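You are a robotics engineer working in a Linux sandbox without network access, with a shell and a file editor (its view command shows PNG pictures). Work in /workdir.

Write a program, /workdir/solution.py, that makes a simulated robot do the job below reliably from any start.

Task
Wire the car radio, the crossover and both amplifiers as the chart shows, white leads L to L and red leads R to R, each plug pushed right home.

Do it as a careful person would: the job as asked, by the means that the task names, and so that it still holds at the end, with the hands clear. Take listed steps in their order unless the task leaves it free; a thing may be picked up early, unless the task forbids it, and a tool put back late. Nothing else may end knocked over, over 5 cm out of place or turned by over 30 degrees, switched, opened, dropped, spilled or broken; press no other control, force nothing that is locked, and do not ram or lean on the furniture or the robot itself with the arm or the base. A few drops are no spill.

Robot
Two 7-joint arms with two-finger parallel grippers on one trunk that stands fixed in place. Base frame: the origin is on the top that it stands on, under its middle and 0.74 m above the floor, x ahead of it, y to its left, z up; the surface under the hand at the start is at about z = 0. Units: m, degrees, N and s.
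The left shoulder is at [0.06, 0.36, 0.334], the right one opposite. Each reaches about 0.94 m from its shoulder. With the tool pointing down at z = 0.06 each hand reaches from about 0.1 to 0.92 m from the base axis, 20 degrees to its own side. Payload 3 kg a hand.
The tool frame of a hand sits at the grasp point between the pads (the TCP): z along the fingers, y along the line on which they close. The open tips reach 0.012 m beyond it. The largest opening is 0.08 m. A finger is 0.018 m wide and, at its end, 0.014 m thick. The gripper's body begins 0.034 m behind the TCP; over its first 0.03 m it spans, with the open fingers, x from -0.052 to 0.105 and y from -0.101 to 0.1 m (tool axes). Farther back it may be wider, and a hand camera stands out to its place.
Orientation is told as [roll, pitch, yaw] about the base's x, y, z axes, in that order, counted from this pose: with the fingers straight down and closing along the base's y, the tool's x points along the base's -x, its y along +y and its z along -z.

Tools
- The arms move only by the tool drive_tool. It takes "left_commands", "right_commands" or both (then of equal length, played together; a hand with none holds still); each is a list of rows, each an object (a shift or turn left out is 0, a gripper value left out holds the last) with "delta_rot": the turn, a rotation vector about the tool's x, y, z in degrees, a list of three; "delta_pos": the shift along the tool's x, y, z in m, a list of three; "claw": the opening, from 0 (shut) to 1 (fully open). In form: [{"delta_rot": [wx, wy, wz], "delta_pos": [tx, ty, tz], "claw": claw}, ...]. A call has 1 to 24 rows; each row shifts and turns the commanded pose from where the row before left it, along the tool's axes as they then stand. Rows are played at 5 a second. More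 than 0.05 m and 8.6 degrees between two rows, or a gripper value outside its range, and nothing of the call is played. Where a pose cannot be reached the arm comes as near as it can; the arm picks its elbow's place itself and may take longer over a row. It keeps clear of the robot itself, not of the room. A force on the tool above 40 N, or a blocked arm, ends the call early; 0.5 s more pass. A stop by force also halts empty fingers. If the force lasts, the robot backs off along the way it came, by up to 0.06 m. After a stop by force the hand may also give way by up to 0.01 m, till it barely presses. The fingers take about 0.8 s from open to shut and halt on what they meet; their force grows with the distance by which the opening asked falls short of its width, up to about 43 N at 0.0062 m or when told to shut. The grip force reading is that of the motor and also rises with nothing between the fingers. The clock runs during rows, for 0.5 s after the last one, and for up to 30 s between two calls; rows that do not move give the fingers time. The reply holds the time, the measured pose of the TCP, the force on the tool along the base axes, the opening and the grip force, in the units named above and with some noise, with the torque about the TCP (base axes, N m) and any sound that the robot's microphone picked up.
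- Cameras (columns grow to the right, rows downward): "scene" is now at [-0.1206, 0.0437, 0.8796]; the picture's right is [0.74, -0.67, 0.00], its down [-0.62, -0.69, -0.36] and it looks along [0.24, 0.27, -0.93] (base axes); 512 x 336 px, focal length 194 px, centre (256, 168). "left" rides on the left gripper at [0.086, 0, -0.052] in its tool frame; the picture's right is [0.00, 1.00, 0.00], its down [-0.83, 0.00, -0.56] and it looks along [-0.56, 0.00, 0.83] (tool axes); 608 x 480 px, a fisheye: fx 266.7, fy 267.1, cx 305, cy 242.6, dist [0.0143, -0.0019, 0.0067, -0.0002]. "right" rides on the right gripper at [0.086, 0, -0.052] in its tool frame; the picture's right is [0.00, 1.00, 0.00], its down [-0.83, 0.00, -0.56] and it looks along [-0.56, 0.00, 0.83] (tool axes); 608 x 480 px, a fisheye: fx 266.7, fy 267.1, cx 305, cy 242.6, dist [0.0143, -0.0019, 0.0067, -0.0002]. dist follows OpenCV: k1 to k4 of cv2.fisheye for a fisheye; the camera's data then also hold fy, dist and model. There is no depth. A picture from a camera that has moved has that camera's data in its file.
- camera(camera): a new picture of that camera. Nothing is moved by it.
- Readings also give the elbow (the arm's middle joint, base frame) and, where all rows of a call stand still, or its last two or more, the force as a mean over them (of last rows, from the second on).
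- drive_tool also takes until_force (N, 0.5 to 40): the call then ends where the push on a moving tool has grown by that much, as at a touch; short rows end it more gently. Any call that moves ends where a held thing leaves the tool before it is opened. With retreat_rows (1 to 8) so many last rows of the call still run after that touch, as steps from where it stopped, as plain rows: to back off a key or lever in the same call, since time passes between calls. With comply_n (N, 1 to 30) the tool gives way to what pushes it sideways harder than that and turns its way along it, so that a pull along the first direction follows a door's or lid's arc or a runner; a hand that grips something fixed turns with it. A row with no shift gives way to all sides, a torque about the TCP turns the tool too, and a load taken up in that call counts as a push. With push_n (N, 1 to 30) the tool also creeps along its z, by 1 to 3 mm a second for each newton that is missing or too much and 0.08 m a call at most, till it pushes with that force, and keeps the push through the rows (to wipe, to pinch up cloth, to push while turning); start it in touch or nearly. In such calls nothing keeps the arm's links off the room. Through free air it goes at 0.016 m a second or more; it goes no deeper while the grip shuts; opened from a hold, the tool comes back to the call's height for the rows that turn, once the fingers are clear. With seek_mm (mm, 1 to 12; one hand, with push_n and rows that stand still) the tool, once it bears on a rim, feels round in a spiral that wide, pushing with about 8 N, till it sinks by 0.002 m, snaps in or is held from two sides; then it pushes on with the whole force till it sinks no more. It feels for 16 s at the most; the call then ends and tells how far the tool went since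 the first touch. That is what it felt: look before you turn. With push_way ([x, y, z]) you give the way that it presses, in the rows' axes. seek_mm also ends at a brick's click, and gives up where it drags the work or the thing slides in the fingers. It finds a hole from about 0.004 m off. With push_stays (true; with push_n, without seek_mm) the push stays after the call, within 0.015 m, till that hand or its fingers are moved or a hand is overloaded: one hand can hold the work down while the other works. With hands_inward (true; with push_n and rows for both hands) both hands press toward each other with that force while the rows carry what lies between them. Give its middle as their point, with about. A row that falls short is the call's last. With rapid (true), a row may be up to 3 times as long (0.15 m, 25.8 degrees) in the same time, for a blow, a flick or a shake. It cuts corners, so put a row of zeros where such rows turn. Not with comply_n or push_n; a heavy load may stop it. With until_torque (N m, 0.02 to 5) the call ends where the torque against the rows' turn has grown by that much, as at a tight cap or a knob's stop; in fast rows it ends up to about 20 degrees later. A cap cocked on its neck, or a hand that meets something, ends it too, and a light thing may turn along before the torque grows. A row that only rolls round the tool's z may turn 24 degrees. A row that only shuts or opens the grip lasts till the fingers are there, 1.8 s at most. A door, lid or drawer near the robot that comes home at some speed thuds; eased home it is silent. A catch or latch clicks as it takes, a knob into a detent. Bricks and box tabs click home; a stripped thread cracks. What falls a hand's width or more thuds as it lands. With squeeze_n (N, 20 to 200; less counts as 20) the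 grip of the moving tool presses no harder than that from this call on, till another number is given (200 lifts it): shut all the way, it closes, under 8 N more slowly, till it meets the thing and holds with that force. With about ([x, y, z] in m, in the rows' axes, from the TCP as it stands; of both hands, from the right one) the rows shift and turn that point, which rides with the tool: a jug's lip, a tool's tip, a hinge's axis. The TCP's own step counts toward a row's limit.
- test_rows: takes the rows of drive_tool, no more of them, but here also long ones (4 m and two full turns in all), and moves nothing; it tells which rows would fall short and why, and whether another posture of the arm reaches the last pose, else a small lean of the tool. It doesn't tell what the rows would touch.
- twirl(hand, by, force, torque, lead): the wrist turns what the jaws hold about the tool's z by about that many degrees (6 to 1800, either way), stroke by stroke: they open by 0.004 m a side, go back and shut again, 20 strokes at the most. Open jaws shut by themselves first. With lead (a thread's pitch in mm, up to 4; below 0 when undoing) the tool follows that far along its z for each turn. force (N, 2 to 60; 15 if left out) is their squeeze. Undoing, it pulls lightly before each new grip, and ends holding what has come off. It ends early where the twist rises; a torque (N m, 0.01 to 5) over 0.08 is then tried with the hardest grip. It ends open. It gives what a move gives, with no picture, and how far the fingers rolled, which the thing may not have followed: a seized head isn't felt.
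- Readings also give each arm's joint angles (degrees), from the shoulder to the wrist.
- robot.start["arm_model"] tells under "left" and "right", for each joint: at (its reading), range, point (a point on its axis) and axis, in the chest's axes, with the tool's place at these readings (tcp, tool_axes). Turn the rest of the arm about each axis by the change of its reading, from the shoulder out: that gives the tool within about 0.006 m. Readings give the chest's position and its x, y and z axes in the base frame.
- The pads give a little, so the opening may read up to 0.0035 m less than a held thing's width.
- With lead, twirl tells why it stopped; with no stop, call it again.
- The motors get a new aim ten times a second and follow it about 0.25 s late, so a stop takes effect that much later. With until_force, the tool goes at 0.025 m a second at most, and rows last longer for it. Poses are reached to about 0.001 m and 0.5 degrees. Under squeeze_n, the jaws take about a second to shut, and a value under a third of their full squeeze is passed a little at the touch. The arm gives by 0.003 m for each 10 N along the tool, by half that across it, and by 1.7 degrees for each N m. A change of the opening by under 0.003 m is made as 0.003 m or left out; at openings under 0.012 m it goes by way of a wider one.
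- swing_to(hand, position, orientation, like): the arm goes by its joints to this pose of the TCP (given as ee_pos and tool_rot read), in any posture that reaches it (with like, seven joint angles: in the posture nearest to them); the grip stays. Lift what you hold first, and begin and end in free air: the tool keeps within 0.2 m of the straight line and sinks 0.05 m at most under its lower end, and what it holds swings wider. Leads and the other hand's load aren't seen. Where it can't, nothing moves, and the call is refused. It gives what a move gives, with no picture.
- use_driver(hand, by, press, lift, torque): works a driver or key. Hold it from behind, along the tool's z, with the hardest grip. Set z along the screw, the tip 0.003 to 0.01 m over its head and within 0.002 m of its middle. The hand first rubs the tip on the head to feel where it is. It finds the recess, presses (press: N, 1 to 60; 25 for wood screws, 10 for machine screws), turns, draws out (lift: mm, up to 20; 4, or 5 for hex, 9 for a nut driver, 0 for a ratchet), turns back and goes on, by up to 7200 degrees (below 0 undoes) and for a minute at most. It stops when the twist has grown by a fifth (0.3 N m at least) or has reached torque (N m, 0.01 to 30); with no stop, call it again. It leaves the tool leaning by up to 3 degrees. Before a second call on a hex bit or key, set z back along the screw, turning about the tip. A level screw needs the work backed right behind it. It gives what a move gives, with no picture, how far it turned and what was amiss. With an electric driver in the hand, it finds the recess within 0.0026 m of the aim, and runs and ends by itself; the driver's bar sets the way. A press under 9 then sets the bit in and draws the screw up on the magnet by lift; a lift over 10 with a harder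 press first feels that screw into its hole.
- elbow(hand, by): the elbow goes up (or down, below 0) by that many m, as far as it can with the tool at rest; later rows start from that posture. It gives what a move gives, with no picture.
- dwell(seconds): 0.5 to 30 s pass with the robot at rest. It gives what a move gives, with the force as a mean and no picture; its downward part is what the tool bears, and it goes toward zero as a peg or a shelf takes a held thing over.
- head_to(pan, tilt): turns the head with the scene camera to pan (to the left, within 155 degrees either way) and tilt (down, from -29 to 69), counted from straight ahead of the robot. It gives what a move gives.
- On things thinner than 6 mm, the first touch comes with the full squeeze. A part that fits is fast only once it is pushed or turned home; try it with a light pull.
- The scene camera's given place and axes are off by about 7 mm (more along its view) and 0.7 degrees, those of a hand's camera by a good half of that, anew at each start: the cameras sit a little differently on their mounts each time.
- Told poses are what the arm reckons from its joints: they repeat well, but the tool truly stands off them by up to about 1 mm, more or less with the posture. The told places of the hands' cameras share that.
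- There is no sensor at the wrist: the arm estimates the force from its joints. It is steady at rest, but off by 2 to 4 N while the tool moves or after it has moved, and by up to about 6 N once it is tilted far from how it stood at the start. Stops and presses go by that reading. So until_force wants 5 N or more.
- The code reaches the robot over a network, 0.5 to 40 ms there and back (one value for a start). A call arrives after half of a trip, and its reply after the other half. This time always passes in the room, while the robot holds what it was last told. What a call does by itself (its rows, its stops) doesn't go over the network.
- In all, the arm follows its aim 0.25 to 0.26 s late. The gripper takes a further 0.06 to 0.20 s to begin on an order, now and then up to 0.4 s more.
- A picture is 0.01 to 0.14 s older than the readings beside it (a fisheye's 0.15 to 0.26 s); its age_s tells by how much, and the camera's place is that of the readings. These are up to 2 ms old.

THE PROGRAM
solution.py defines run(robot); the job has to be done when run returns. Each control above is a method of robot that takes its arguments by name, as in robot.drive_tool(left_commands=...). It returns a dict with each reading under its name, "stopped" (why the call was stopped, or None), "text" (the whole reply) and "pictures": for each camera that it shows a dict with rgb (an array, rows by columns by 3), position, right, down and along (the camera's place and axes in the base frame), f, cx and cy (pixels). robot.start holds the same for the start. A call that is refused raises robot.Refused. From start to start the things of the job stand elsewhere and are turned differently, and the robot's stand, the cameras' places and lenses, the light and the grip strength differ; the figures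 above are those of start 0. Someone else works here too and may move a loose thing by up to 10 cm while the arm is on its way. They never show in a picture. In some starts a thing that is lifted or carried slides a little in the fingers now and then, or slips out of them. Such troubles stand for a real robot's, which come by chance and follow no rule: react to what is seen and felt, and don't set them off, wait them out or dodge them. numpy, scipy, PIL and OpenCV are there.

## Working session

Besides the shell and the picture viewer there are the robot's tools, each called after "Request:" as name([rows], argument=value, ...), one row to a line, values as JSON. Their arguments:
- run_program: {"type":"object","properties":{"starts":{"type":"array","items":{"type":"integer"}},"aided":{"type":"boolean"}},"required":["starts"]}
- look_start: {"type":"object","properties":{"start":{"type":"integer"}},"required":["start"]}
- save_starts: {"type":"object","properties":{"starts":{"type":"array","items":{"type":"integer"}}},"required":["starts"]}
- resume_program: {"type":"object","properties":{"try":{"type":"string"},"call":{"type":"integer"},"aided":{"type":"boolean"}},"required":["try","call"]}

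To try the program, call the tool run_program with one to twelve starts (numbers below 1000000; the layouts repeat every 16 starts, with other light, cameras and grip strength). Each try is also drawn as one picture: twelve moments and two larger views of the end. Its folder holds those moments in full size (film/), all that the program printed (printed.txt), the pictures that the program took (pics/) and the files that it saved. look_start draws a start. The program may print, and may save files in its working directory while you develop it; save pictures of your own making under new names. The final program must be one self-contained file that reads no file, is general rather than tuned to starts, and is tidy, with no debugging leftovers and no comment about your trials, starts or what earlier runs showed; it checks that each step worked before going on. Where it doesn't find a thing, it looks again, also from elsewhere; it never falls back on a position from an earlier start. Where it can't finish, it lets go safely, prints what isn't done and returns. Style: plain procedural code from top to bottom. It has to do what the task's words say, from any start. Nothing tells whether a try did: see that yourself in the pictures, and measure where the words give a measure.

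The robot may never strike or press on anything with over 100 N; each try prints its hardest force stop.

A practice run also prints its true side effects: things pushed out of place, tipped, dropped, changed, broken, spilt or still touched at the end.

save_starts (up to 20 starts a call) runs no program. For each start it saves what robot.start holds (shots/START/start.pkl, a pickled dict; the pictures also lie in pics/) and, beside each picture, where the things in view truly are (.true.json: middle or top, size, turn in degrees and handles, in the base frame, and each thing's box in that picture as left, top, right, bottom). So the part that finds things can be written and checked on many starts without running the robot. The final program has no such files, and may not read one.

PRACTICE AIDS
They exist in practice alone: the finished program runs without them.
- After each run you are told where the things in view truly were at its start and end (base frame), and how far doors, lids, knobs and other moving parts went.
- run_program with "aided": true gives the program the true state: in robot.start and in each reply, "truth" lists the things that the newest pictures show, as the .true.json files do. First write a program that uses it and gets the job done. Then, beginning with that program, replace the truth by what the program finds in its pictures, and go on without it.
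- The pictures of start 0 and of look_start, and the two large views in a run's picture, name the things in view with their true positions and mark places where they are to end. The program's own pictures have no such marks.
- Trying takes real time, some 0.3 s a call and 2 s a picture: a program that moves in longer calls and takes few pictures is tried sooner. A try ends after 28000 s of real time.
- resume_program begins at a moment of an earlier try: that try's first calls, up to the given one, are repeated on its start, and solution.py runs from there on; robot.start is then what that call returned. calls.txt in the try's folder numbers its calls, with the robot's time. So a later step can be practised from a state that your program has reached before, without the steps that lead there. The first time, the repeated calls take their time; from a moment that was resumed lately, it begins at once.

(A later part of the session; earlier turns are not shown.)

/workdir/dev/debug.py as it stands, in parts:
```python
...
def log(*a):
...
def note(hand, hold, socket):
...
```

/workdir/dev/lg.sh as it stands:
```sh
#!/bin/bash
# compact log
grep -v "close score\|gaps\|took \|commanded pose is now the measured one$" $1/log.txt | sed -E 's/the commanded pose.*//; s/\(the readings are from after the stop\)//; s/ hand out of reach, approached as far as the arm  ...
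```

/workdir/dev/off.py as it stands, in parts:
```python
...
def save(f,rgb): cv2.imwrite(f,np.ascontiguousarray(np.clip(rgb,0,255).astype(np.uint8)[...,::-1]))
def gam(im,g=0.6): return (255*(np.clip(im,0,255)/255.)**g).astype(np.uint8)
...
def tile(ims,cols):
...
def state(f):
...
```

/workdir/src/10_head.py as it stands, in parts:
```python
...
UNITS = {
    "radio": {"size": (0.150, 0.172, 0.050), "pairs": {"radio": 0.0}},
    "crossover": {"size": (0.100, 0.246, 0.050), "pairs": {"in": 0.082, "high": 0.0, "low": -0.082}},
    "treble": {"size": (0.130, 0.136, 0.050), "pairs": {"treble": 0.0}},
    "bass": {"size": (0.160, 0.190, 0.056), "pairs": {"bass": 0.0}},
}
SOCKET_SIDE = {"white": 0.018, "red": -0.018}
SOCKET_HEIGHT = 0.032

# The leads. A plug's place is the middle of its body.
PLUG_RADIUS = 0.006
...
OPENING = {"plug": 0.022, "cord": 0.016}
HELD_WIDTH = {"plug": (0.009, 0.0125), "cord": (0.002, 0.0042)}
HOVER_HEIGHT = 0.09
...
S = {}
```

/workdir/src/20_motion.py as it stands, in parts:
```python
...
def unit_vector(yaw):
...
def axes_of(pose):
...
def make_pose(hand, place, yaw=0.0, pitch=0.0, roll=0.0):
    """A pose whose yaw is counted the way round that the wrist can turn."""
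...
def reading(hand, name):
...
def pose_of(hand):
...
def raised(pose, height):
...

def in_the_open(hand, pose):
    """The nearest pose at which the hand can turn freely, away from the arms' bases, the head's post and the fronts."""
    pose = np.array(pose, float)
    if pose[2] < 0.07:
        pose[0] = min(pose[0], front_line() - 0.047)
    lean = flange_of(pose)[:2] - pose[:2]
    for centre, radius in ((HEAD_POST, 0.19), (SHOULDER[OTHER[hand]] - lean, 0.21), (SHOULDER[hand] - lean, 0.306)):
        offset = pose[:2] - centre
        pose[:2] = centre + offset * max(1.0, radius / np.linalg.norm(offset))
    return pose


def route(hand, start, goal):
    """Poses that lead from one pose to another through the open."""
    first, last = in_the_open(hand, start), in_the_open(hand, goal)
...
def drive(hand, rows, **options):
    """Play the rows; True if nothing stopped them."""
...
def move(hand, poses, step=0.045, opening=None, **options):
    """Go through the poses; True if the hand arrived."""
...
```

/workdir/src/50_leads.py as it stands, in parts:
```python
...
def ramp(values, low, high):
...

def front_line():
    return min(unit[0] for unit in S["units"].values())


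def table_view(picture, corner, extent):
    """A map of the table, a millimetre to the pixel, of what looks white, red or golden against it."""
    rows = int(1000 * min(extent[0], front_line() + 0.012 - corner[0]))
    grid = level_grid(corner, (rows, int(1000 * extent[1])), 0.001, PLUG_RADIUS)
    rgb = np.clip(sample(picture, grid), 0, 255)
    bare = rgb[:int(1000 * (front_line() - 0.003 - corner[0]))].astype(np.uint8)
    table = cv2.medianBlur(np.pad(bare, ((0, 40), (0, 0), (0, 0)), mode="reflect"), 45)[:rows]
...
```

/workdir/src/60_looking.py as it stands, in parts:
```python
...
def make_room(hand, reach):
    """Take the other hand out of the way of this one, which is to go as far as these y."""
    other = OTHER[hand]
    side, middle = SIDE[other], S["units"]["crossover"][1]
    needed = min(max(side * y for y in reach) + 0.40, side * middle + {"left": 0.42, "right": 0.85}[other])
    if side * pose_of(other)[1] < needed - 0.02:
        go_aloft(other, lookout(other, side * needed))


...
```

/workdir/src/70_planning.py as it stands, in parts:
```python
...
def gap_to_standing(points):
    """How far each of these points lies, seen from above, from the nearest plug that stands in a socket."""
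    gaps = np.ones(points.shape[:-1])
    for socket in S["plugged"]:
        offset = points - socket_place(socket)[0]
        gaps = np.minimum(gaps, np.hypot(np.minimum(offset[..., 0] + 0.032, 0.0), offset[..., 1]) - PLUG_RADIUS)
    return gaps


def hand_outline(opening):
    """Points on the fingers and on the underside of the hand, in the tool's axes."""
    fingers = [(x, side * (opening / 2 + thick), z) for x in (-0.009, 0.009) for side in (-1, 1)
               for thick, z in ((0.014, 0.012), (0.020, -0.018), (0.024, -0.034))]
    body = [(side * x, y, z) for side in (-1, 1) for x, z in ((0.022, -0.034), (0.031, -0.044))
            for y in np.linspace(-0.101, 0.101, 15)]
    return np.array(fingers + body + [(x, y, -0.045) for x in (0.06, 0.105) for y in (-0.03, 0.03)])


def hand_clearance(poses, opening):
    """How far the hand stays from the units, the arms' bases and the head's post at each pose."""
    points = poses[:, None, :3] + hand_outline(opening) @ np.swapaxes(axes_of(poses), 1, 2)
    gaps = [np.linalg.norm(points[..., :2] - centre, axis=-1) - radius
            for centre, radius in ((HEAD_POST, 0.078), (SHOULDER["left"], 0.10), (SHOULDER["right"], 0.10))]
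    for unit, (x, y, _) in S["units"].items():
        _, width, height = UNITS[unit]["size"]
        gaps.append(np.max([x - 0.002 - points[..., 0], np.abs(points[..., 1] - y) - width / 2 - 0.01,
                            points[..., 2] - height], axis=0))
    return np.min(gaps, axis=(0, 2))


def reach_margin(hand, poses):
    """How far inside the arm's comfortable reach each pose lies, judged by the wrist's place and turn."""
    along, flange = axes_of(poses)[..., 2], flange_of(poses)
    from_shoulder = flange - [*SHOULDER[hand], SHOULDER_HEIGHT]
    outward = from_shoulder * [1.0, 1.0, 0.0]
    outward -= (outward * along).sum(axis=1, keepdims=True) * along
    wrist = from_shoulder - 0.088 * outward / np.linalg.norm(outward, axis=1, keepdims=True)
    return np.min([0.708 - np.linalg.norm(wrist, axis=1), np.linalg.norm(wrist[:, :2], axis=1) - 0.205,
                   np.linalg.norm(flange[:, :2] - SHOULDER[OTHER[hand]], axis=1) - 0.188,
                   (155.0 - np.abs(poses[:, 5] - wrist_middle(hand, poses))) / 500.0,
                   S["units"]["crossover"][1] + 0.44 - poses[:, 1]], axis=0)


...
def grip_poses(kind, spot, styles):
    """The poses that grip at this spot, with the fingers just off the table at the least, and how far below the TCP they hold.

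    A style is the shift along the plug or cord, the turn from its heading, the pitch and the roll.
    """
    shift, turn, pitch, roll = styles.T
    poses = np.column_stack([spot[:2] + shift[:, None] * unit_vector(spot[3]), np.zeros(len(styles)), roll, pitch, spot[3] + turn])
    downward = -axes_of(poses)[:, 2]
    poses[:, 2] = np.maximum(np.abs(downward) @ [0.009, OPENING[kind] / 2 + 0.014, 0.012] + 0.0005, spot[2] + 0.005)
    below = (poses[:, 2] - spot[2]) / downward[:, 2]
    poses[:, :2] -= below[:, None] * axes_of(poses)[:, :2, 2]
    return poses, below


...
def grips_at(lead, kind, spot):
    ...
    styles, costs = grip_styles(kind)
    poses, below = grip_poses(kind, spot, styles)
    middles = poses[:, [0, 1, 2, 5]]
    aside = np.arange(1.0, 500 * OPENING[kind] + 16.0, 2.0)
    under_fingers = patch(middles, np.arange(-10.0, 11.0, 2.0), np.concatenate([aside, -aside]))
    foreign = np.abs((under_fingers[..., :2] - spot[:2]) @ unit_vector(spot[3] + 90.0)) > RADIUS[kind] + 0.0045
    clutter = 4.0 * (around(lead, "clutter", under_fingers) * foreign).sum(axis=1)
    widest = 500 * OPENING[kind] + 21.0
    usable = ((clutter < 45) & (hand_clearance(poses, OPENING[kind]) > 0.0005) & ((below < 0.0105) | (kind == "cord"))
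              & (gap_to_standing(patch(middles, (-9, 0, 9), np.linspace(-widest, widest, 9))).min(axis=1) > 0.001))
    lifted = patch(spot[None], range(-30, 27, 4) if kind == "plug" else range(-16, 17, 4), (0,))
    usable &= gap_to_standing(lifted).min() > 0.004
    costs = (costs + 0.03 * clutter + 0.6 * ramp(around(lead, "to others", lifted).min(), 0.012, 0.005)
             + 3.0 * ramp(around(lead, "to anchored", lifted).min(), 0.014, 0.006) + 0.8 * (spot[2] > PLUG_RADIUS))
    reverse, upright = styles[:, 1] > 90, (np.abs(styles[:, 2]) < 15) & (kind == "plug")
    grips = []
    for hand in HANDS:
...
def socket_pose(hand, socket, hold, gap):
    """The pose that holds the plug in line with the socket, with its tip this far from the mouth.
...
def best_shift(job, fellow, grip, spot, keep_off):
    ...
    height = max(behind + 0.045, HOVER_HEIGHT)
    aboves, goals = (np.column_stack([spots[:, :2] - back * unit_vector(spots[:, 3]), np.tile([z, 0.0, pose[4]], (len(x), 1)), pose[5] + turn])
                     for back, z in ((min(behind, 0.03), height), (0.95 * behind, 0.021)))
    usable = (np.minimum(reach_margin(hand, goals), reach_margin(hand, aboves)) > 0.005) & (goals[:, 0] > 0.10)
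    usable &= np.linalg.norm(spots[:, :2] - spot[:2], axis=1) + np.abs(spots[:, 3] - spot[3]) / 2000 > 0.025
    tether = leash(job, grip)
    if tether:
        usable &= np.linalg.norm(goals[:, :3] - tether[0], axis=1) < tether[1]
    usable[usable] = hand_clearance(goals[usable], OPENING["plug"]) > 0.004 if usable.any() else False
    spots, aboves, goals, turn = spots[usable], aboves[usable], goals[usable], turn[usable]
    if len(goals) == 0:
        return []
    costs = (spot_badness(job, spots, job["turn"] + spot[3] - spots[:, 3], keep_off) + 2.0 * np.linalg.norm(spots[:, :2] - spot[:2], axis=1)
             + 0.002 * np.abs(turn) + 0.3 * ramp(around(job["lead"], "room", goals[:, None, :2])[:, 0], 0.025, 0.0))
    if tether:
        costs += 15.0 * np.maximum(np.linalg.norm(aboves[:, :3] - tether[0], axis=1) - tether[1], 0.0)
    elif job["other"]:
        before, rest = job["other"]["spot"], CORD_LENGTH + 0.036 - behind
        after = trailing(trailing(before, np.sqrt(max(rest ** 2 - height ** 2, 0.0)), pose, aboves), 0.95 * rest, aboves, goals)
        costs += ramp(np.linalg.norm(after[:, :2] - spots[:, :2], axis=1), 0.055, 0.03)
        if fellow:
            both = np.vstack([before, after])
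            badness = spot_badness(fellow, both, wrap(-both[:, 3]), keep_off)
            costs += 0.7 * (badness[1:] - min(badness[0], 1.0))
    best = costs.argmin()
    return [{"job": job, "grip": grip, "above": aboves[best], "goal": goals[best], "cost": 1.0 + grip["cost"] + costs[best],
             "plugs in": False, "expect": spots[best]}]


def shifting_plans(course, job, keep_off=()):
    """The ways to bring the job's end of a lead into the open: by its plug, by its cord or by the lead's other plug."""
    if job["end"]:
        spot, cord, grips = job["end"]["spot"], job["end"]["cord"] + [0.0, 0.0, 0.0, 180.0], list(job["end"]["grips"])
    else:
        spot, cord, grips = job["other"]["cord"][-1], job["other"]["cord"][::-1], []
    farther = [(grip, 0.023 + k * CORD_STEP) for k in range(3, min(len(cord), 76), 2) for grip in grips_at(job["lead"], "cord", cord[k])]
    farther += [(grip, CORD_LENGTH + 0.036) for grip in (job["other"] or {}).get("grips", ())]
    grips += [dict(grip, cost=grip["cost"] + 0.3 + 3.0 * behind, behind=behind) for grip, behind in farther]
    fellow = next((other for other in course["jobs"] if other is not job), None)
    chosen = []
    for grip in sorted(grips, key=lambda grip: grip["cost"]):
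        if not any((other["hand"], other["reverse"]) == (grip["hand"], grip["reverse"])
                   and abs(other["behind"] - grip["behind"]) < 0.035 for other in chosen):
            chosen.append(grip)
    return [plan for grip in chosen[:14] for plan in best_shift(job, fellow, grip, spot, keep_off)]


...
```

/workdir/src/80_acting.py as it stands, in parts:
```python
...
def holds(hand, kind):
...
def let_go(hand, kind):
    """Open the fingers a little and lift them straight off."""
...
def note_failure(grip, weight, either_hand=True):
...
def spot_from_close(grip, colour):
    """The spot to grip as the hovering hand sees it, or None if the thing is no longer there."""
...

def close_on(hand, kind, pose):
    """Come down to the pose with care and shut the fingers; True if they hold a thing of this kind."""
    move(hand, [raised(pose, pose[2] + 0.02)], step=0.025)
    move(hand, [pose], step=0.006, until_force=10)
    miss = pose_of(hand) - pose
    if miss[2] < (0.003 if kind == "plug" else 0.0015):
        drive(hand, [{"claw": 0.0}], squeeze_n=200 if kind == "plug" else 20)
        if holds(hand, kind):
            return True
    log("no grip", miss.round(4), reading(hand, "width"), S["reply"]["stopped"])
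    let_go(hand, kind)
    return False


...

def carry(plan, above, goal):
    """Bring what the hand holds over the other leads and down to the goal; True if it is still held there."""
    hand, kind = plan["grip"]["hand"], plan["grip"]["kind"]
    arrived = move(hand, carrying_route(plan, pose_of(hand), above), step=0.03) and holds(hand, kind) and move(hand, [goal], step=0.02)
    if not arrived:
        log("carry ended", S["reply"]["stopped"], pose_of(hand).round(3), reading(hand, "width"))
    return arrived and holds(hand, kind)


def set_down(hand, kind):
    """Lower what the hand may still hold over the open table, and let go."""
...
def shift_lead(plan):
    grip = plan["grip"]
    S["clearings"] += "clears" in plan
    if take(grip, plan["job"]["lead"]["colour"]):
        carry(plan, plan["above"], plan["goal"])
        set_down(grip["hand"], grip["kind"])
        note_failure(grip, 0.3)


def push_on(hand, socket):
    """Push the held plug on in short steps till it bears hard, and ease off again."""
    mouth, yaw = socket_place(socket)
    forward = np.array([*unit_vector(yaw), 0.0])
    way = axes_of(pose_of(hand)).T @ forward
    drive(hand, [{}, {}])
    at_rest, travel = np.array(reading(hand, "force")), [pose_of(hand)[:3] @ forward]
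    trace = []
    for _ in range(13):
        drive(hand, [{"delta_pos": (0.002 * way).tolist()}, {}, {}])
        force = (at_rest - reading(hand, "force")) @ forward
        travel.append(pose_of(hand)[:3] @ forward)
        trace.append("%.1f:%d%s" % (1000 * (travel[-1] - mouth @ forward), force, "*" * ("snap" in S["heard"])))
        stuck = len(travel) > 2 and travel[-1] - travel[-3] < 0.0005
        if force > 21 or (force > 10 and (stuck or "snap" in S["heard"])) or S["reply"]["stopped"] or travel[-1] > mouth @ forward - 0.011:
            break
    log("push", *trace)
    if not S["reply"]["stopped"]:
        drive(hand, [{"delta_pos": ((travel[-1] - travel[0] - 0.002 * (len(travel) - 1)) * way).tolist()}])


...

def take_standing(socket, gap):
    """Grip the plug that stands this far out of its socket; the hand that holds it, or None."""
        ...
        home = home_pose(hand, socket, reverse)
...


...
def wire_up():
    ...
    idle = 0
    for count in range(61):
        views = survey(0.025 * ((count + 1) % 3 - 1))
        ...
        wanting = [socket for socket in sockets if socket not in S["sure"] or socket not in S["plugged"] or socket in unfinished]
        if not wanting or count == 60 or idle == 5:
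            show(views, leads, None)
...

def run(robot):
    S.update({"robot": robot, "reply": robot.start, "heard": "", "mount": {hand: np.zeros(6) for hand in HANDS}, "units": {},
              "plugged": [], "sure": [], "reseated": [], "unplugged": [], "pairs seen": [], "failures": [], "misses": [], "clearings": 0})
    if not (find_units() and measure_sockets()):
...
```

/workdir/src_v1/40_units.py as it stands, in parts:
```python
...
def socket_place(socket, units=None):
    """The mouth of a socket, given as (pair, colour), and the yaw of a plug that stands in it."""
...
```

```bash
cd /workdir; cut -c1-150 runs/021_start5/log.txt | head -70; echo; cut -c1-150 runs/022_start5/log.txt | head -50
```

```text
    hover z 0.0894 plug z 0.01 tilt 66 w 0.0218 g 0.0 f 0.5
    shut 0.0185 z 0.0189 plug z 0.01 tilt 67 w 0.0113 g 18.6 f 0.7
        2.699999999999932 None [  0.28     0.1171   0.0142  -0.3     -0.3    -29.8   ] [-4.4, 1.8, 14.1]
      pressed z 0.0140 plug z 0.007 tilt 81 w 0.0109 g 31.6 f 13.5
      lifted z 0.0459 plug z 0.039 tilt 81 w 0.0109 g 32.5 f 0.2
      released z 0.0500 plug z 0.01 tilt 66 w 0.0218 g 0.1 f 0.6
    shut 0.0175 z 0.0175 plug z 0.01 tilt 66 w 0.0109 g 17.7 f 0.8
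        2.7000000000000455 None [  0.2821   0.1175   0.0135  -0.2     -0.3    -30.5   ] [-2.9, 2.7, 15.2]
      pressed z 0.0134 plug z 0.007 tilt 82 w 0.0105 g 31.7 f 14.5
      lifted z 0.0453 plug z 0.039 tilt 80 w 0.0105 g 32.0 f -0.9
      released z 0.0495 plug z 0.01 tilt 67 w 0.0215 g 0.0 f 1.4
    shut 0.0195 z 0.0197 plug z 0.01 tilt 67 w 0.0109 g 19.5 f 0.6
        2.699999999999932 None [  0.2831   0.1234   0.0149  -0.1     -0.2    -30.    ] [-5.6, 7.4, 12.8]
      pressed z 0.0148 plug z 0.007 tilt 81 w 0.0109 g 19.8 f 12.1
      lifted z 0.0467 plug z 0.039 tilt 81 w 0.0109 g 19.6 f 0.5
      released z 0.0496 plug z 0.01 tilt 67 w 0.0222 g 0.0 f -0.1
    hover z 0.0900 plug z 0.006 tilt 90 w 0.0218 g 0.1 f 1.3
    shut 0.0165 z 0.0170 plug z 0.006 tilt 90 w 0.0109 g 18.2 f 1.2
        2.7000000000000455 None [ 0.1438 -0.0594  0.0158  0.3    -0.1    82.9   ] [0.0, -1.5, 16.1]
      pressed z 0.0158 plug z 0.006 tilt 90 w 0.0105 g 32.6 f 16.8
      lifted z 0.0447 plug z 0.035 tilt 90 w 0.0105 g 32.0 f -2.0
      released z 0.0498 plug z 0.006 tilt 90 w 0.0218 g 0.0 f -1.8
    shut 0.0175 z 0.0179 plug z 0.006 tilt 89 w 0.0109 g 16.3 f 0.3
        2.7000000000000455 None [ 0.1446 -0.0603  0.0167 -0.3    -0.1    82.8   ] [3.5, -5.4, 17.0]
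      pressed z 0.0162 plug z 0.006 tilt 90 w 0.0105 g 31.9 f 14.4
      lifted z 0.0443 plug z 0.034 tilt 91 w 0.0105 g 31.5 f -0.2
      released z 0.0506 plug z 0.006 tilt 90 w 0.0218 g 0.0 f -0.7
    shut 0.0185 z 0.0186 plug z 0.006 tilt 91 w 0.0109 g 16.7 f -1.2
        2.7000000000000455 None [ 0.1451 -0.0605  0.0161 -0.4    -0.3    82.8   ] [1.7, -4.9, 16.9]
      pressed z 0.0161 plug z 0.006 tilt 90 w 0.0105 g 31.7 f 14.9
      lifted z 0.0437 plug z 0.034 tilt 91 w 0.0105 g 31.9 f -1.6
      released z 0.0504 plug z 0.006 tilt 90 w 0.0218 g 0.0 f -0.2
    shut 0.0195 z 0.0188 plug z 0.006 tilt 91 w 0.0105 g 19.1 f -2.1
        2.7999999999999545 None [ 0.1445 -0.0615  0.015   0.3     0.     83.    ] [-3.3, -3.4, 15.8]
      pressed z 0.0150 plug z 0.006 tilt 90 w 0.0109 g 19.4 f 15.6
      lifted z 0.0445 plug z 0.035 tilt 90 w 0.0109 g 19.9 f -1.5
      released z 0.0501 plug z 0.006 tilt 90 w 0.0218 g 0.2 f -0.7
    shut 0.0205 z 0.0209 plug z 0.006 tilt 90 w 0.0097 g 18.7 f 0.5
        2.7000000000000455 None [ 0.146  -0.0617  0.0207 -0.3     0.     83.1   ] [-0.3, -1.9, 19.9]
      pressed z 0.0206 plug z 0.006 tilt 90 w 0.0094 g 32.3 f 19.6
      lifted z 0.0370 plug z 0.006 tilt 90 w 0.0 g 25.3 f -1.8
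      released z 0.0435 plug z 0.006 tilt 90 w 0.0218 g 0.1 f 1.1cut: runs/021_start5/log.txt: No such file or directory
```

```bash
cd /workdir; python3 dev/notes.py runs/020_start7 1 2 9 10 13 18 35 36 37 38; cat dev/off.py
```

```text
import sys,glob,json,pickle,time,os
import numpy as np, cv2
os.chdir('/workdir')
for f in sorted(glob.glob('src/*.py')): exec(compile(open(f).read(),f,'exec'))
def raw(png):
    p=json.load(open(png[:-4]+'.json')); p['rgb']=cv2.imread(png)[...,::-1].copy(); return p
def pic(png): return prepared(raw(png),png[:-4].split('_')[-1])
def save(f,rgb): cv2.imwrite(f,np.ascontiguousarray(np.clip(rgb,0,255).astype(np.uint8)[...,::-1]))
def gam(im,g=0.6): return (255*(np.clip(im,0,255)/255.)**g).astype(np.uint8)
def reset(): S.clear(); S.update(mount={c:np.zeros(6) for c in ('left','right','scene')},units={},plugged={})
def tile(ims,cols):
    h=max(i.shape[0] for i in ims); w=max(i.shape[1] for i in ims); M=np.zeros(((len(ims)+cols-1)//cols*h,cols*w,3),np.uint8)
    for k,i in enumerate(ims): M[k//cols*h:k//cols*h+i.shape[0],k%cols*w:k%cols*w+i.shape[1]]=i
    return M
DATA=sorted(glob.glob('runs/009_*')+glob.glob('runs/010_*'),key=lambda d:int(d.split('start')[1]))
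CAL=pickle.load(open('tmp/cal.pkl','rb'))
def load(D):
    reset(); S['units'].update(CAL[D][0]); S['mount'].update(CAL[D][1])
    return [pic(f) for f in sorted(f for f in glob.glob(D+'/pics/*.png') if '/000' not in f)]
def state(f):
    st=pickle.load(open(f,'rb')); reset(); P=st.pop('pictures'); S.update(st); S.setdefault('failures',[]); S.setdefault('misses',[]); return P
def mosaic(P,rows=420,z=0.006):
    middle=S['units']['crossover'][1]
    grid=level_grid((0.03,middle-0.62),(rows,1140),0.001,z)
    nearest=np.argmin([np.linalg.norm(grid-p['position'],axis=-1) for p in P],axis=0)
    return gam(np.choose(nearest[...,None],[sample(p,grid) for p in P]),0.7).copy()
```

View /workdir/tmp/a.png

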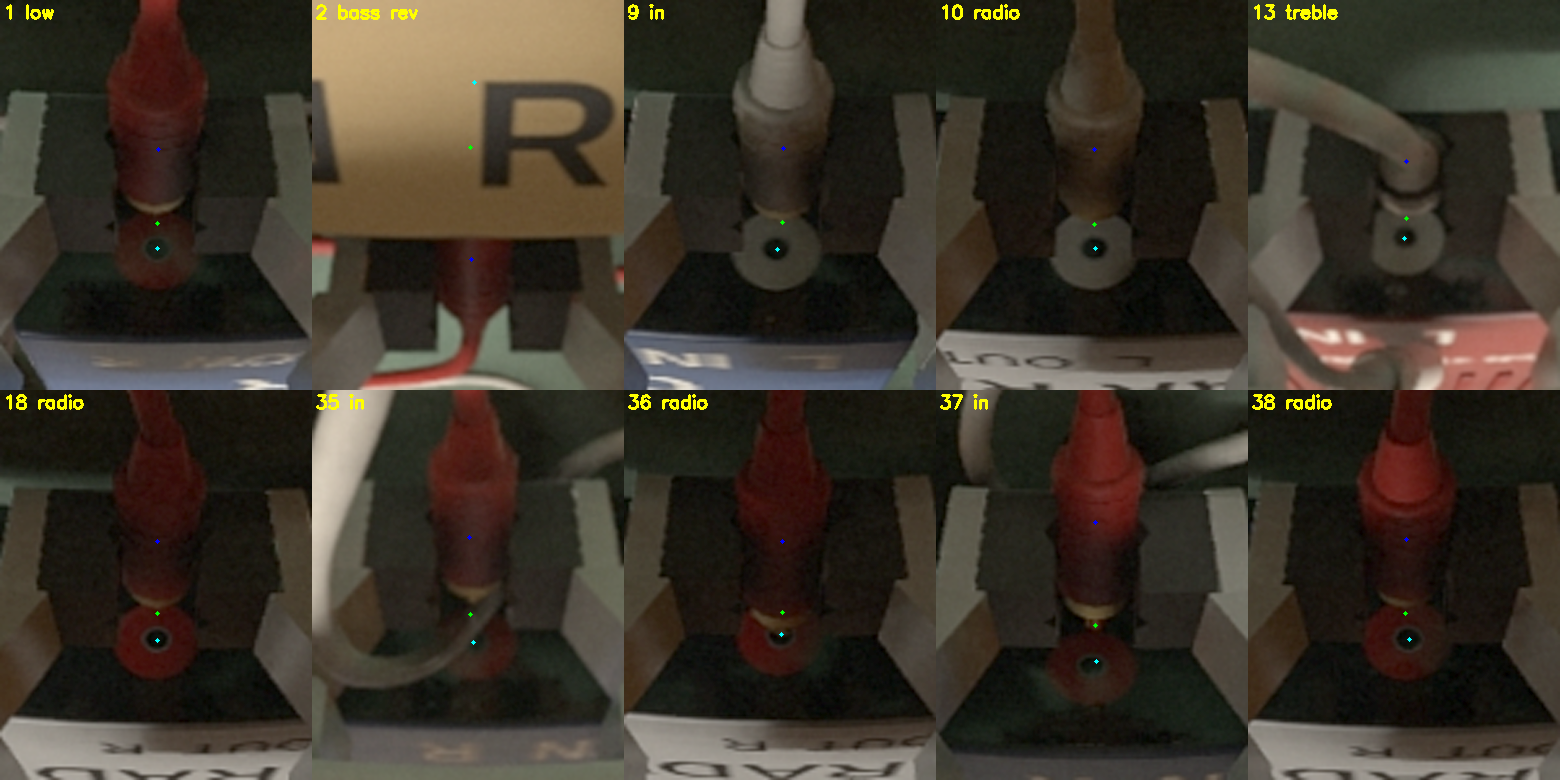

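```bash
cd /workdir; cat > dev/sv.py <<'E'
exec(open('dev/off.py').read())
# sv.py state.pkl... : the survey's raw pictures
ims=[]
for f in sys.argv[1:]:
    for p in state(f): ims.append(cv2.resize(gam(p['rgb'],0.7),None,fx=0.62,fy=0.62,interpolation=cv2.INTER_AREA))
save('tmp/a.png',tile(ims,4))
E
python3 dev/sv.py runs/020_start7/state14.pkl runs/020_start7/state15.pkl; sed -n 486,520p runs/020_start7/calls.txt | cut -c1-110
```

```text
486 714.9 s dwell
487 714.9 s camera
488 723.7 s drive_tool
489 725.1 s swing_to
490 725.1 s test_rows
491 728.3 s drive_tool
492 729.3 s dwell
493 729.4 s camera
494 730.5 s drive_tool
495 731.9 s drive_tool
496 733.2 s drive_tool
497 734.1 s drive_tool
498 735.1 s drive_tool
499 737.0 s drive_tool
500 739.0 s swing_to
501 740.0 s dwell
502 740.0 s camera
503 742.3 s drive_tool
504 743.4 s dwell
505 743.4 s camera
506 746.7 s drive_tool
507 748.9 s swing_to
508 750.0 s dwell
509 750.0 s camera
510 752.7 s drive_tool
511 753.7 s dwell
512 753.8 s camera
513 761.9 s drive_tool
514 762.0 s test_rows
515 767.5 s drive_tool
516 768.5 s dwell
517 768.5 s camera
518 773.9 s drive_tool
519 774.7 s drive_tool
520 776.2 s swing_to
```

View /workdir/tmp/a.png

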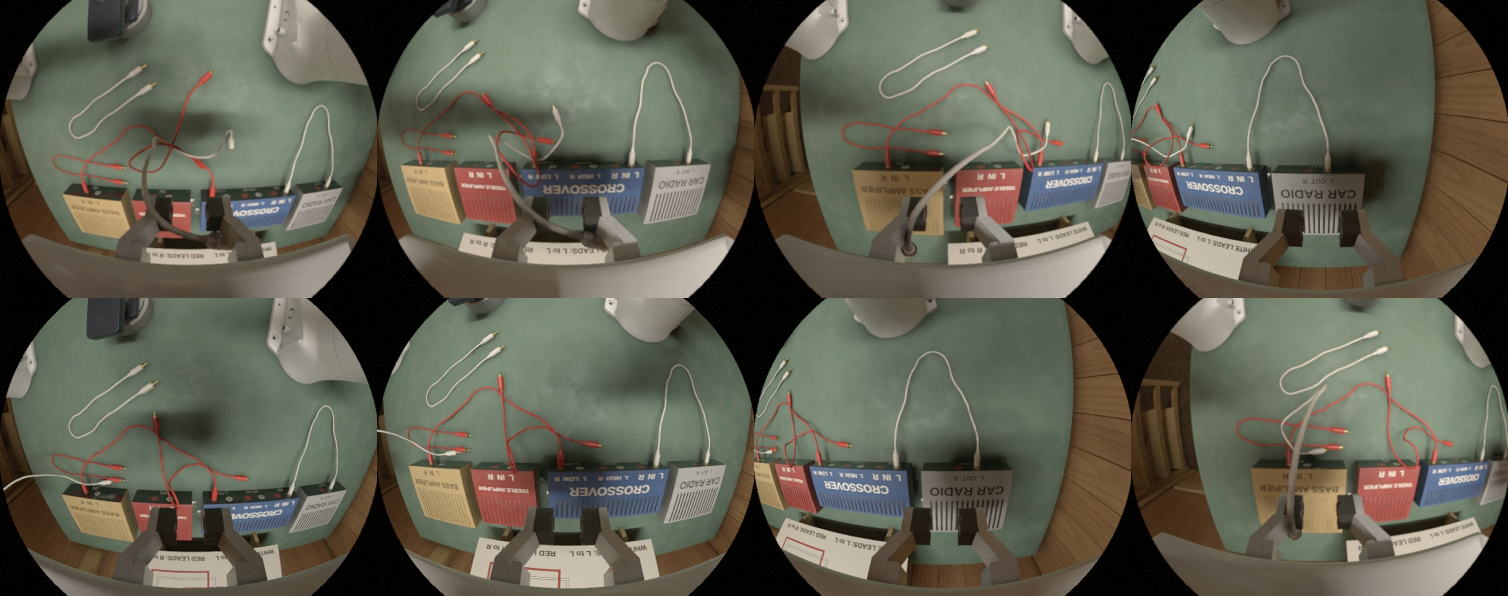

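```bash
cd /workdir; cp -r src src_v2; python3 - <<'E'
import re
def sub(f, a, b, n=1):
    s=open(f).read(); assert s.count(a)>=1, (f,a); assert n!=1 or s.count(a)==1, (f,a,s.count(a)); open(f,'w').write(s.replace(a,b))
H,M,L,P,A='src/10_head.py','src/20_motion.py','src/60_looking.py','src/70_planning.py','src/80_acting.py'
sub(H,'''SOCKET_HEIGHT = 0.032
''','''SOCKET_HEIGHT = 0.032
CROSSOVER_TO_WALL = 0.522
''')
sub(H,'''HELD_WIDTH =''','''TABLE_CLEARANCE = {"plug": 0.0015, "cord": 0.0005}
HELD_WIDTH =''')
sub(M,'''    """The nearest pose at which the hand can turn freely, away from the arms' bases, the head's post and the fronts."""''',
'''    """The nearest pose at which the hand can turn freely, away from the fronts, the head's post, the arms' bases and the wall."""''')
sub(M,'''        pose[:2] = centre + offset * max(1.0, radius / np.linalg.norm(offset))
    return pose
''','''        pose[:2] = centre + offset * max(1.0, radius / np.linalg.norm(offset))
    limit = wall_line() - 0.12 - max(lean[1], 0.0)
    if pose[1] > limit:
        pose[:2] = max(pose[0], centre[0] + np.sqrt(max(radius ** 2 - (limit - centre[1]) ** 2, 0.0))), limit
    return pose
''')
sub(M,'''def in_the_open(hand, pose):''','''def front_line():
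    return min(unit[0] for unit in S["units"].values())


def wall_line():
    """The y of the wall on the left; it is not known before the units are found."""
    return S["units"]["crossover"][1] + CROSSOVER_TO_WALL if S["units"] else np.inf


def in_the_open(hand, pose):''')
sub('src/50_leads.py','''def front_line():
    return min(unit[0] for unit in S["units"].values())


''','')
sub(L,'{"left": 0.42, "right": 0.85}','{"left": 0.40, "right": 0.85}')
sub(P,'((0.014, 0.012), (0.020, -0.018), (0.024, -0.034))','((0.014, 0.012), (0.023, -0.018), (0.029, -0.034))')
sub(P,'''    """How far the hand stays from the units, the arms' bases and the head's post at each pose."""''','''    """How far the hand stays from the head's post, the arms' bases, the wall and the units at each pose."""''')
sub(P,'''    for unit, (x, y, _) in S["units"].items():
        _, width, height = UNITS[unit]["size"]
        gaps.append(np.max([x - 0.002 - points[..., 0], np.abs(points[..., 1] - y) - width / 2 - 0.01,''','''    gaps.append(wall_line() - points[..., 1])
    for unit, (x, y, _) in S["units"].items():
        _, width, height = UNITS[unit]["size"]
        gaps.append(np.max([x - 0.002 - points[..., 0], np.abs(points[..., 1] - y) - width / 2 - 0.025,''')
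sub(P,'''                   S["units"]["crossover"][1] + 0.44 - poses[:, 1]], axis=0)''','''                   wall_line() - 0.09 - poses[:, 1]], axis=0)''')
sub(P,'0.012] + 0.0005, spot[2] + 0.005)','0.012] + TABLE_CLEARANCE[kind], spot[2] + 0.005)')
sub(P,'(hand_clearance(poses, OPENING[kind]) > 0.0005) & ((below < 0.0105)','(hand_clearance(poses, OPENING[kind]) > 0.002) & ((below < 0.0112)')
sub(P,'np.minimum(offset[..., 0] + 0.032, 0.0)','np.minimum(offset[..., 0] + 0.04, 0.0)')
sub(P,'''    usable[usable] = hand_clearance(goals[usable], OPENING["plug"]) > 0.004 if usable.any() else False
''','''    for poses in (goals, aboves):
        usable[usable] = hand_clearance(poses[usable], OPENING["plug"]) > 0.004 if usable.any() else False
''')
sub(P,'''    return [{"job": job, "grip": grip, "above": aboves[best], "goal": goals[best], "cost": 1.0 + grip["cost"] + costs[best],
             "plugs in": False, "expect": spots[best]}]''','''    cost = 1.0 + grip["cost"] + costs[best] + 0.5 * S["shifts"].count(job["socket"])
    return [{"job": job, "grip": grip, "above": aboves[best], "goal": goals[best], "cost": cost, "plugs in": False, "expect": spots[best]}]''')
sub(P,'''cost=grip["cost"] + 0.3 + 3.0 * behind, behind''','''cost=grip["cost"] + 0.3 + 3.0 * behind + 0.4 * ramp(behind, 0.08, 0.04), behind''')

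s=open(A).read()
i,j=s.index('def close_on('),s.index('def carry(')
s=s[:i]+'''def bear_on(hand, direction, distance, force, stuck_force):
    """Push in short steps till the hand has gone this far or bears with this force; give the row that eases off again.

    The lesser force ends the push where the hand gets no farther, and 10 N do once a plug has snapped in.
    """
    step = 0.002 * axes_of(pose_of(hand)).T @ direction
    drive(hand, [{}, {}])
    start, at_rest, travel = pose_of(hand)[:3], np.array(reading(hand, "force")), [0.0]
    trace = []
    while travel[-1] < distance and 0.002 * len(travel) < distance + 0.012:
        if not drive(hand, [{"delta_pos": step.tolist()}, {}, {}]):
            return {}
        felt = (at_rest - reading(hand, "force")) @ direction
        travel.append((pose_of(hand)[:3] - start) @ direction)
        trace.append("%.1f:%d%s" % (1000 * (travel[-1] - distance), felt, "*" * ("snap" in S["heard"])))
        stuck = len(travel) > 2 and travel[-1] - travel[-3] < 0.0005
        if felt > (10.0 if "snap" in S["heard"] else stuck_force if stuck else force):
            break
    log("push" if direction[2] == 0 else "press", *trace)
    return {"delta_pos": (step * (travel[-1] / 0.002 - len(travel) + 1)).tolist()}


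def come_down(hand, pose):
    """Lower the open hand to the pose with care; how far above it the hand has stopped."""
    if pose_of(hand)[2] > pose[2] + 0.02:
        move(hand, [raised(pose, pose[2] + 0.015)], step=0.025)
    move(hand, [pose], step=0.004, until_force=10)
    return pose_of(hand)[2] - pose[2]


def close_on(hand, kind, pose):
    """Come down to the pose and shut the fingers; True if they hold a thing of this kind."""
    if come_down(hand, pose) < (0.003 if kind == "plug" else 0.0015):
        drive(hand, [{"claw": 0.0}], squeeze_n=200 if kind == "plug" else 20)
        if holds(hand, kind):
            return True
    log("no grip", (pose_of(hand) - pose)[:3].round(4), reading(hand, "width"))
    let_go(hand, kind)
    return False


def close_and_level(hand, pose):
    """Take a plug lightly by the fingertips and press it onto the table, so that it turns level; True if it is then held firmly."""
    S["heard"] = ""
    for rise in (0.0075, 0.004):
        come_down(hand, raised(pose, pose[2] + rise))
        drive(hand, [{"claw": 0.0}], squeeze_n=20)
        log("light grip at %.4f" % pose_of(hand)[2], reading(hand, "width"))
        if holds(hand, "plug") and reading(hand, "width") > 0.0103:
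            ease_off = bear_on(hand, np.array([0.0, 0.0, -1.0]), pose_of(hand)[2] - 0.012, 20.0, 20.0)
            seated = pose_of(hand)[2] < pose[2] + 0.004
            for squeeze in (200, 100, 150):
                if seated and reading(hand, "gripper_force") < 26:
                    drive(hand, [{"claw": 0.0}, {}], squeeze_n=squeeze)
            log("levelled at %.4f" % pose_of(hand)[2], reading(hand, "width"), reading(hand, "gripper_force"), squeeze)
            drive(hand, [ease_off])
            if seated and holds(hand, "plug"):
                return True
        drive(hand, [{"claw": OPENING["plug"] / 0.08}])
    let_go(hand, "plug")
    return False


def take(grip, colour, level=False):
    """Look again from close by and grip, levelling the plug if that is asked; the hold that this gives, or None."""
    hand, kind = grip["hand"], grip["kind"]
    if not move(hand, route(hand, pose_of(hand), raised(grip["pose"], grip["spot"][2] + 0.085)), opening=OPENING[kind]):
        log("hover not reached", S["reply"]["stopped"], pose_of(hand).round(3))
        note_failure(grip, 1.0, either_hand=False)
        return None
    spot = spot_from_close(grip, colour)
    if spot is not None:
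        pose = grip_poses(kind, spot, grip["style"][None])[0][0]
        pose = make_pose(hand, pose[:3], *pose[:2:-1])
        if close_and_level(hand, pose) if level else close_on(hand, kind, pose):
            here = pose_of(hand)
            log("took", kind, "moved by", ((spot - grip["spot"]) * [1000, 1000, 1000, 1]).round(1), reading(hand, "width"))
            if level:
                spot[2] = max(PLUG_RADIUS, here[2] - 0.0105)
            return {"place": axes_of(here).T @ (spot[:3] - here[:3]) * [1, 0, 1], "reverse": grip["reverse"], "pitch": here[4], "from": here}
    note_failure(grip, 0.8)
    return None


'''+s[j:]
i,j=s.index('def push_on('),s.index('def take_standing(')
s=s[:i]+'''def push_on(hand, socket, stuck_force):
    """Push the held plug on toward the socket till it bears hard, and ease off again."""
    mouth, yaw = socket_place(socket)
    forward = np.array([*unit_vector(yaw), 0.0])
    drive(hand, [bear_on(hand, forward, (mouth - pose_of(hand)[:3]) @ forward - 0.011, 20.0, stuck_force)])


def push_home(hand, socket, hold):
    """Set the pin on the socket and push, feeling round for the hole if need be; True if the plug snapped in."""
    S["heard"] = ""
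    for lift, feel in ((0.0, False), (0.0, True), (0.005, True)):
        ready = socket_pose(hand, socket, hold, 0.002) + [0.0, 0.0, lift, 0.0, 0.0, 0.0]
        for step in (0.005, 0.002):
            move(hand, [ready], step=step)
        if feel:
            way = axes_of(ready).T @ [*unit_vector(socket_place(socket)[1]), 0.0]
            drive(hand, [{}, {}, {}], push_n=10, push_way=way.tolist(), seek_mm=6)
            log("seek", S["reply"].get("heard"), ((pose_of(hand) - ready)[:3] * 1000).round(1), (S["reply"]["stopped"] or "")[30:70])
        push_on(hand, socket, 16.0 if feel else 10.0)
        if "snap" in S["heard"] or not holds(hand, "plug"):
            break
        back = pose_of(hand)
        back[0] = ready[0] - 0.006
        move(hand, [back], step=0.005)
    return "snap" in S["heard"]


def is_propped(end):
    """Whether the cord seems to hold the rear of this plug up off the table."""
    return end["spot"][2] > 0.0105 or end["cord"][:7, 2].max() > 0.0145


def plug_in(plan):
    """Take a plug to its socket and push it home; if it will not go in, put it back where it lay."""
    hand, socket = plan["grip"]["hand"], plan["job"]["socket"]
    log("heights", plan["job"]["end"]["spot"][2].round(4), (1000 * plan["job"]["end"]["cord"][:8, 2]).round())
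    hold = take(plan["grip"], socket[1], is_propped(plan["job"]["end"]) or any(missed == socket for _, missed in S["misses"]))
    if hold is None:
        return
    before = socket_pose(hand, socket, hold, 0.012)
    if carry(plan, raised(before, HOVER_HEIGHT), before):
        note(hand, hold, socket)
        snapped = push_home(hand, socket, hold)
        if snapped or not holds(hand, "plug"):
            S["plugged"].append(socket)
            S["sure"] += [socket] * snapped
            let_go(hand, "plug")
            return
        S["misses"].append((hand, socket))
        carry(plan, raised(hold["from"], HOVER_HEIGHT), raised(hold["from"], 0.021))
    note_failure(plan["grip"], 0.4, either_hand=False)
    set_down(hand, "plug")


'''+s[j:]
s=s.replace('''        push_on(hand, socket)
        S["sure"]''','''        push_on(hand, socket, 16.0)
        S["sure"]''')
s=s.replace('''    if take(grip, plan["job"]["lead"]["colour"]):
''','''    if take(grip, plan["job"]["lead"]["colour"]):
        S["shifts"].append(plan["job"]["socket"])
''')
s=s.replace('"misses": [], "clearings": 0','"misses": [], "shifts": [], "clearings": 0').replace('range(61)','range(81)').replace('count == 60','count == 80')
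open(A,'w').write(s)
sub('dev/off.py',"S.setdefault('misses',[]);","S.setdefault('misses',[]); S.setdefault('shifts',[]);")
E
dev/lg.sh runs/020_start5 130 | head -60; dev/lg.sh runs/020_start2 130 | head -40
```

```text
1 t=55 c=45 in=0 right cord b0.25 [0.359, 0.188, 0.012, 7] [0, 0, 0, 0] cost 2.9 shift high/white [0.25, 0.19, 7] | w6/137 w6/137 
2 t=98 c=72 in=0 right plug b0.00 [0.172, 0.164, 0.012, 84] [0, 180, 0, 0] cost 0.4 PLUG in/white [0.36, 0.17, 180.09] | w5/94 w5/
3 t=152 c=113 in=1 right plug b0.00 [0.221, 0.13, 0.012, 55.8] [0, 180, 0, 0] cost 0.5 PLUG radio/white [0.36, 0.33, 179.92] | w10
 push -26.2:5 -24.8:6 -23.6:9 -23.5:12 -23.2:15
 seek None [ 5.4 -0.3 2.4] stopped in row 3 (right hand): it sank and bears again, or is held from two sides; 
 push -21.0:4 -21.0:8 -20.9:12
 seek None [ 6.2 -0.9 -2.4] stopped in row 3 (right hand): it sank and bears again, or is held from two sides; 
 push -20.2:4 -20.2:8 -20.1:12
 seek None [ 2.1 -0.1 6.6] 
 push -24.3:3 -24.2:7 -24.2:12
4 t=253 c=177 in=1 left plug b0.00 [0.226, 0.125, 0.014, -85.2] [0, 0, 12, 0] cost 0.5 PLUG radio/white [0.36, 0.33, -0.08] | w11/
 push -24.3:0 -22.2:0 -20.5:1 -20.5:5 -20.4:10
 seek None [ 8.2 -0.7 3.7] stopped in row 3 (left hand): it sank and bears again, or is held from two sides; 
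 push -17.6:2 -17.5:7 -17.4:13
 seek None [10.9 -0.8 5.2] 
 push -15.2:4 -14.9:9 -14.7:12
 seek None [ 9.2 -1.7 5.5] 
 push -16.7:4 -16.5:10
5 t=375 c=244 in=1 left plug b0.00 [0.23, 0.122, 0.014, -76.8] [0, 0, 12, 0] cost 1.4 PLUG radio/white [0.36, 0.33, -0.08] | w10/1
 push -23.1:0 -20.9:0 -19.2:2 -19.2:8 -19.1:11
 seek None [ 8.8 -1. 4.5] stopped in row 3 (left hand): it sank and bears again, or is held from two sides; 
 push -16.3:3 -15.7:9 -15.6:14 -15.5:19
 seek None [11.7 -1.6 2.1] 
 push -13.1:2 -12.9:7 -12.0:12 -10.6:11
 ! call 287 t=454.9 drive_tool stopped in row 3 (left hand): passed its limit at 40 N ; the commanded
 seek None [11.6 -2.2 -1.2] stopped in row 3 (left hand): passed its limit at 40 N (the readings are from after the 
 push -13.5:5 -13.4:10
6 t=491 c=314 in=1 right plug b0.00 [0.231, 0.125, 0.012, 108] [0, 180, 0, 0] cost 1.4 PLUG radio/white [0.36, 0.33, 179.92] | w12
 push -26.0:0 -23.7:0 -23.4:4 -23.5:9 -23.4:12
 seek None [ 5.1 -0.9 5.6] stopped in row 3 (right hand): it sank and bears again, or is held from two sides; 
 push -21.5:3 -21.6:6 -21.4:9 -21.1:12
 seek None [ 4.5 0.1 -0.5] stopped in row 3 (right hand): it sank and bears again, or is held from two sides; 
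 push -22.0:3 -21.7:6 -21.7:10
 seek None [ 5.1 -0.5 8.5] 
 push -21.6:1 -21.3:5 -21.1:9 -21.0:10
7 t=606 c=383 in=1 right plug b0.00 [0.239, 0.121, 0.012, 122.8] [0, 190, 0, 0] cost 1.9 shift radio/white [0.24, 0.12, 182.8] | w
8 t=643 c=408 in=1 left plug b0.00 [0.28, 0.117, 0.012, -30] [0, 0, 0, 0] cost 1.0 PLUG radio/white [0.36, 0.33, -0.08] | w12/87 w
 push -26.1:0 -23.9:0 -21.9:0 -20.4:0 -19.9:3 -19.6:8 -19.5:13
 seek None [ 9.5 -0.9 4.3] stopped in row 3 (left hand): it sank and bears again, or is held from two sides; 
 push -18.1:3 -17.7:8 -17.3:13 -17.2:20
 seek None [ 9.4 -0.9 -0.9] stopped in row 3 (left hand): it sank and bears again, or is held from two sides; 
 push -18.0:1 -17.6:5 -17.2:10 -17.1:18
 seek None [ 8.6 -1.1 5.6] 
 push -19.1:2 -19.0:7 -18.9:13
9 t=755 c=482 in=1 right plug b0.00 [0.286, 0.118, 0.012, -27] [0, 0, 0, 0] cost 1.3 PLUG radio/white [0.36, 0.33, -0.08] | w11/10
 push -24.9:0 -23.0:0 -21.1:0 -18.9:0 -17.7:2 -17.7:4 -17.6:7 -17.5:10
 seek None [10.6 -0.3 5.1] stopped in row 3 (right hand): it sank and bears again, or is held from two sides; 
 push -15.8:3 -15.7:5 -15.5:9 -15.5:13
 seek None [13.2 -0.6 4.1] 
 push -13.3:3 -13.2:7 -13.1:10
 seek None [12.2 6.2 0. ] 
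 push -14.6:2 -14.5:6 -13.6:8 -11.2:7 -9.6:11
10 t=878 c=555 in=1 left plug b0.00 [0.29, 0.118, 0.012, -210] [0, 180, 0, 0] cost 1.6 shift radio/white [0.28, 0.12, -180] | w11/
 ! call 561 t=894.0 drive_tool stopped in row 4 (left hand): passed its limit at 40 N ; the commanded
11 t=923 c=582 in=1 left plug b0.00 [0.294, 0.118, 0.012, -1.2] [0, 0, 0, 0] cost 1.8 shift radio/white [0.32, 0.12, -1.2] | w12/1
12 t=950 c=608 in=1 left plug b0.00 [0.316, 0.12, 0.012, -10.2] [0, 0, 0, 0] cost 1.5 PLUG radio/white [0.36, 0.33, -0.08] | w11/8
 push -25.5:0 -23.7:0 -21.6:0 -20.1:1 -19.9:8 -19.9:10
 seek None [ 9. -0.7 4.7] stopped in row 3 (left hand): it sank and bears again, or is held from two sides; 
 push -18.0:5 -17.7:8 -17.3:13 -17.2:19
 seek None [ 9.9 -1.1 3.1] stopped in row 3 (left hand): it sank and bears again, or is held from two sides; 
1 t=54 c=44 in=0 left plug b0.00 [0.365, -0.002, 0.015, -105] [0, 0, 0, 5] cost 1.8 clear high/white [0.32, 0.08, -15] | w7/133 w1
 no grip [-0. -0.0008 0.0101 0.4 -0.1 -0. ] 0.0214 stopped in row 4 (left hand): changed by as much as was asked; 
2 t=86 c=66 in=0 right cord b0.29 [0.258, 0.129, 0.012, 41.8] [0, 0, 0, 0] cost 2.3 clear high/white [0.24, 0.27, 11.8] | w7/172 w
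3 t=124 c=93 in=0 right plug b0.00 [0.338, -0.146, 0.014, 81] [-0.004, 0, 0, -2.5] cost 0.4 PLUG bass/red [0.36, -0.35, 0.12] | w5
4 t=182 c=136 in=1 left plug b0.00 [0.291, -0.175, 0.012, -111] [0, 180, 0, 0] cost 0.3 PLUG low/red [0.36, -0.03, -179.99] | w9/1
5 t=240 c=177 in=2 left plug b0.00 [0.25, -0.068, 0.012, -70.8] [0, 0, 0, 0] cost 0.2 PLUG high/red [0.36, 0.06, 0.01] | w5/182 w1
6 t=291 c=218 in=3 left plug b0.00 [0.206, -0.083, 0.012, -73.2] [0, 0, 0, 0] cost 0.3 PLUG treble/red [0.36, -0.16, -0.01] | w5/1
7 t=346 c=260 in=4 right cord b0.07 [0.324, 0.238, 0.014, 91.8] [0, 180, -12, 0] cost 3.1 shift radio/red [0.15, 0.23, 121.8] | w1
 no grip [ 0.001 -0.0003 0.0028 -1. -0.3 -0.1 ] 0.0157 None
8 t=378 c=282 in=4 right cord b0.09 [0.32, 0.26, 0.014, 76.8] [0, 165, -12, 0] cost 3.5 shift radio/red [0.12, 0.05, 166.8] | w9/1
 ! call 287 t=385.6 drive_tool stopped in row 4 (right hand): passed its limit at 40 N ; the commande
9 t=409 c=304 in=4 right cord b0.04 [0.325, 0.21, 0.014, 73.8] [0, 165, 9, 0] cost 3.2 shift radio/red [0.17, 0.07, 133.8] | w6/18
 no grip [ 0.0011 0.0007 0.0017 -0.3 -0.3 0.3 ] 0.0157 None
10 t=441 c=325 in=4 right cord b0.11 [0.318, 0.28, 0.014, 127] [0, 210, 9, 0] cost 3.7 shift radio/red [0.11, 0.1, 187] | w5/184 w
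11 t=485 c=352 in=4 left plug b0.00 [0.258, 0.048, 0.012, -111] [0, 0, 0, 0] cost 0.1 PLUG high/white [0.36, 0.09, 0.01] | w5/94 w
 push -24.3:0 -22.5:0 -21.7:2 -21.6:7 -21.5:12
 seek None [ 7.1 0.8 -6.8] 
 push -20.0:5 -20.0:10
 seek None [ 5.8 -0.9 6.1] 
 push -21.1:6 -20.8:10
 seek None [ 7.1 -0.4 -3.4] stopped in row 3 (left hand): it sank and bears again, or is held from two sides; 
 push -19.7:3 -19.6:10
12 t=606 c=418 in=4 right plug b0.00 [0.268, 0.201, 0.012, -6] [0, 0, 0, 0] cost 0.9 PLUG radio/red [0.36, 0.3, -0.07] | w80/94 w5
 push -25.3:0 -23.2:0 -21.8:0 -20.8:3 -19.7:3 -19.5:8 -19.3:12
 seek None [ 9.3 -0.3 -0.6] stopped in row 3 (right hand): it sank and bears again, or is held from two sides; 
 push -17.2:3 -17.2:7 -16.8:11
 seek None [ 9.6 -0.3 -6.9] stopped in row 3 (right hand): it sank and bears again, or is held from two sides; 
 push -16.9:3 -16.9:7 -16.5:10
 seek None [ 9.8 -0.3 1.8] stopped in row 3 (right hand): it sank and bears again, or is held from two sides; 
 push -16.7:3 -16.6:7 -16.5:11
13 t=697 c=485 in=4 left plug b0.00 [0.303, 0.191, 0.012, -12] [0, 0, 0, 0] cost 0.3 PLUG radio/red [0.36, 0.3, -0.07] | w6/159 w1
14 t=753 c=528 in=5 left plug b0.00 [0.193, 0.092, 0.012, -32.8] [-0.004, 20, 0, 0] cost 1.5 PLUG in/red [0.36, 0.14, 0.01] | w5/1
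15 t=804 c=569 in=6 left cord b0.04 [0.267, 0.078, 0.012, -117.8] [0, 0, 0, 0] cost 1.7 shift high/white [0.16, 0.05, -27.8] | w11
16 t=844 c=595 in=6 right cord b0.09 [0.19, 0.151, 0.012, -12.2] [0, 0, 0, 0] cost 2.5 shift treble/white [0.15, 0.13, 17.8] | w12
17 t=884 c=622 in=6 left cord b0.04 [0.185, 0.027, 0.012, -72.8] [0, 0, 0, 0] cost 1.6 shift treble/white [0.17, 0.06, -42.8] | w5
18 t=922 c=650 in=6 right plug b0.00 [0.219, 0.089, 0.012, 114] [0, 180, 0, 0] cost 0.4 PLUG high/white [0.36, 0.09, 180.01] | w10
19 t=979 c=692 in=7 left plug b0.00 [0.182, 0.022, 0.012, -97.8] [0, 0, 0, 0] cost 0.5 PLUG treble/white [0.36, -0.13, -0.01] | w1
 push -24.5:0 -22.2:0 -20.2:0 -20.2:4 -20.2:8 -20.1:13
 seek None [ 8.2 -0.4 3.5] stopped in row 3 (left hand): it sank and bears again, or is held from two sides; 
 push -18.1:4 -17.9:7 -17.9:13
```

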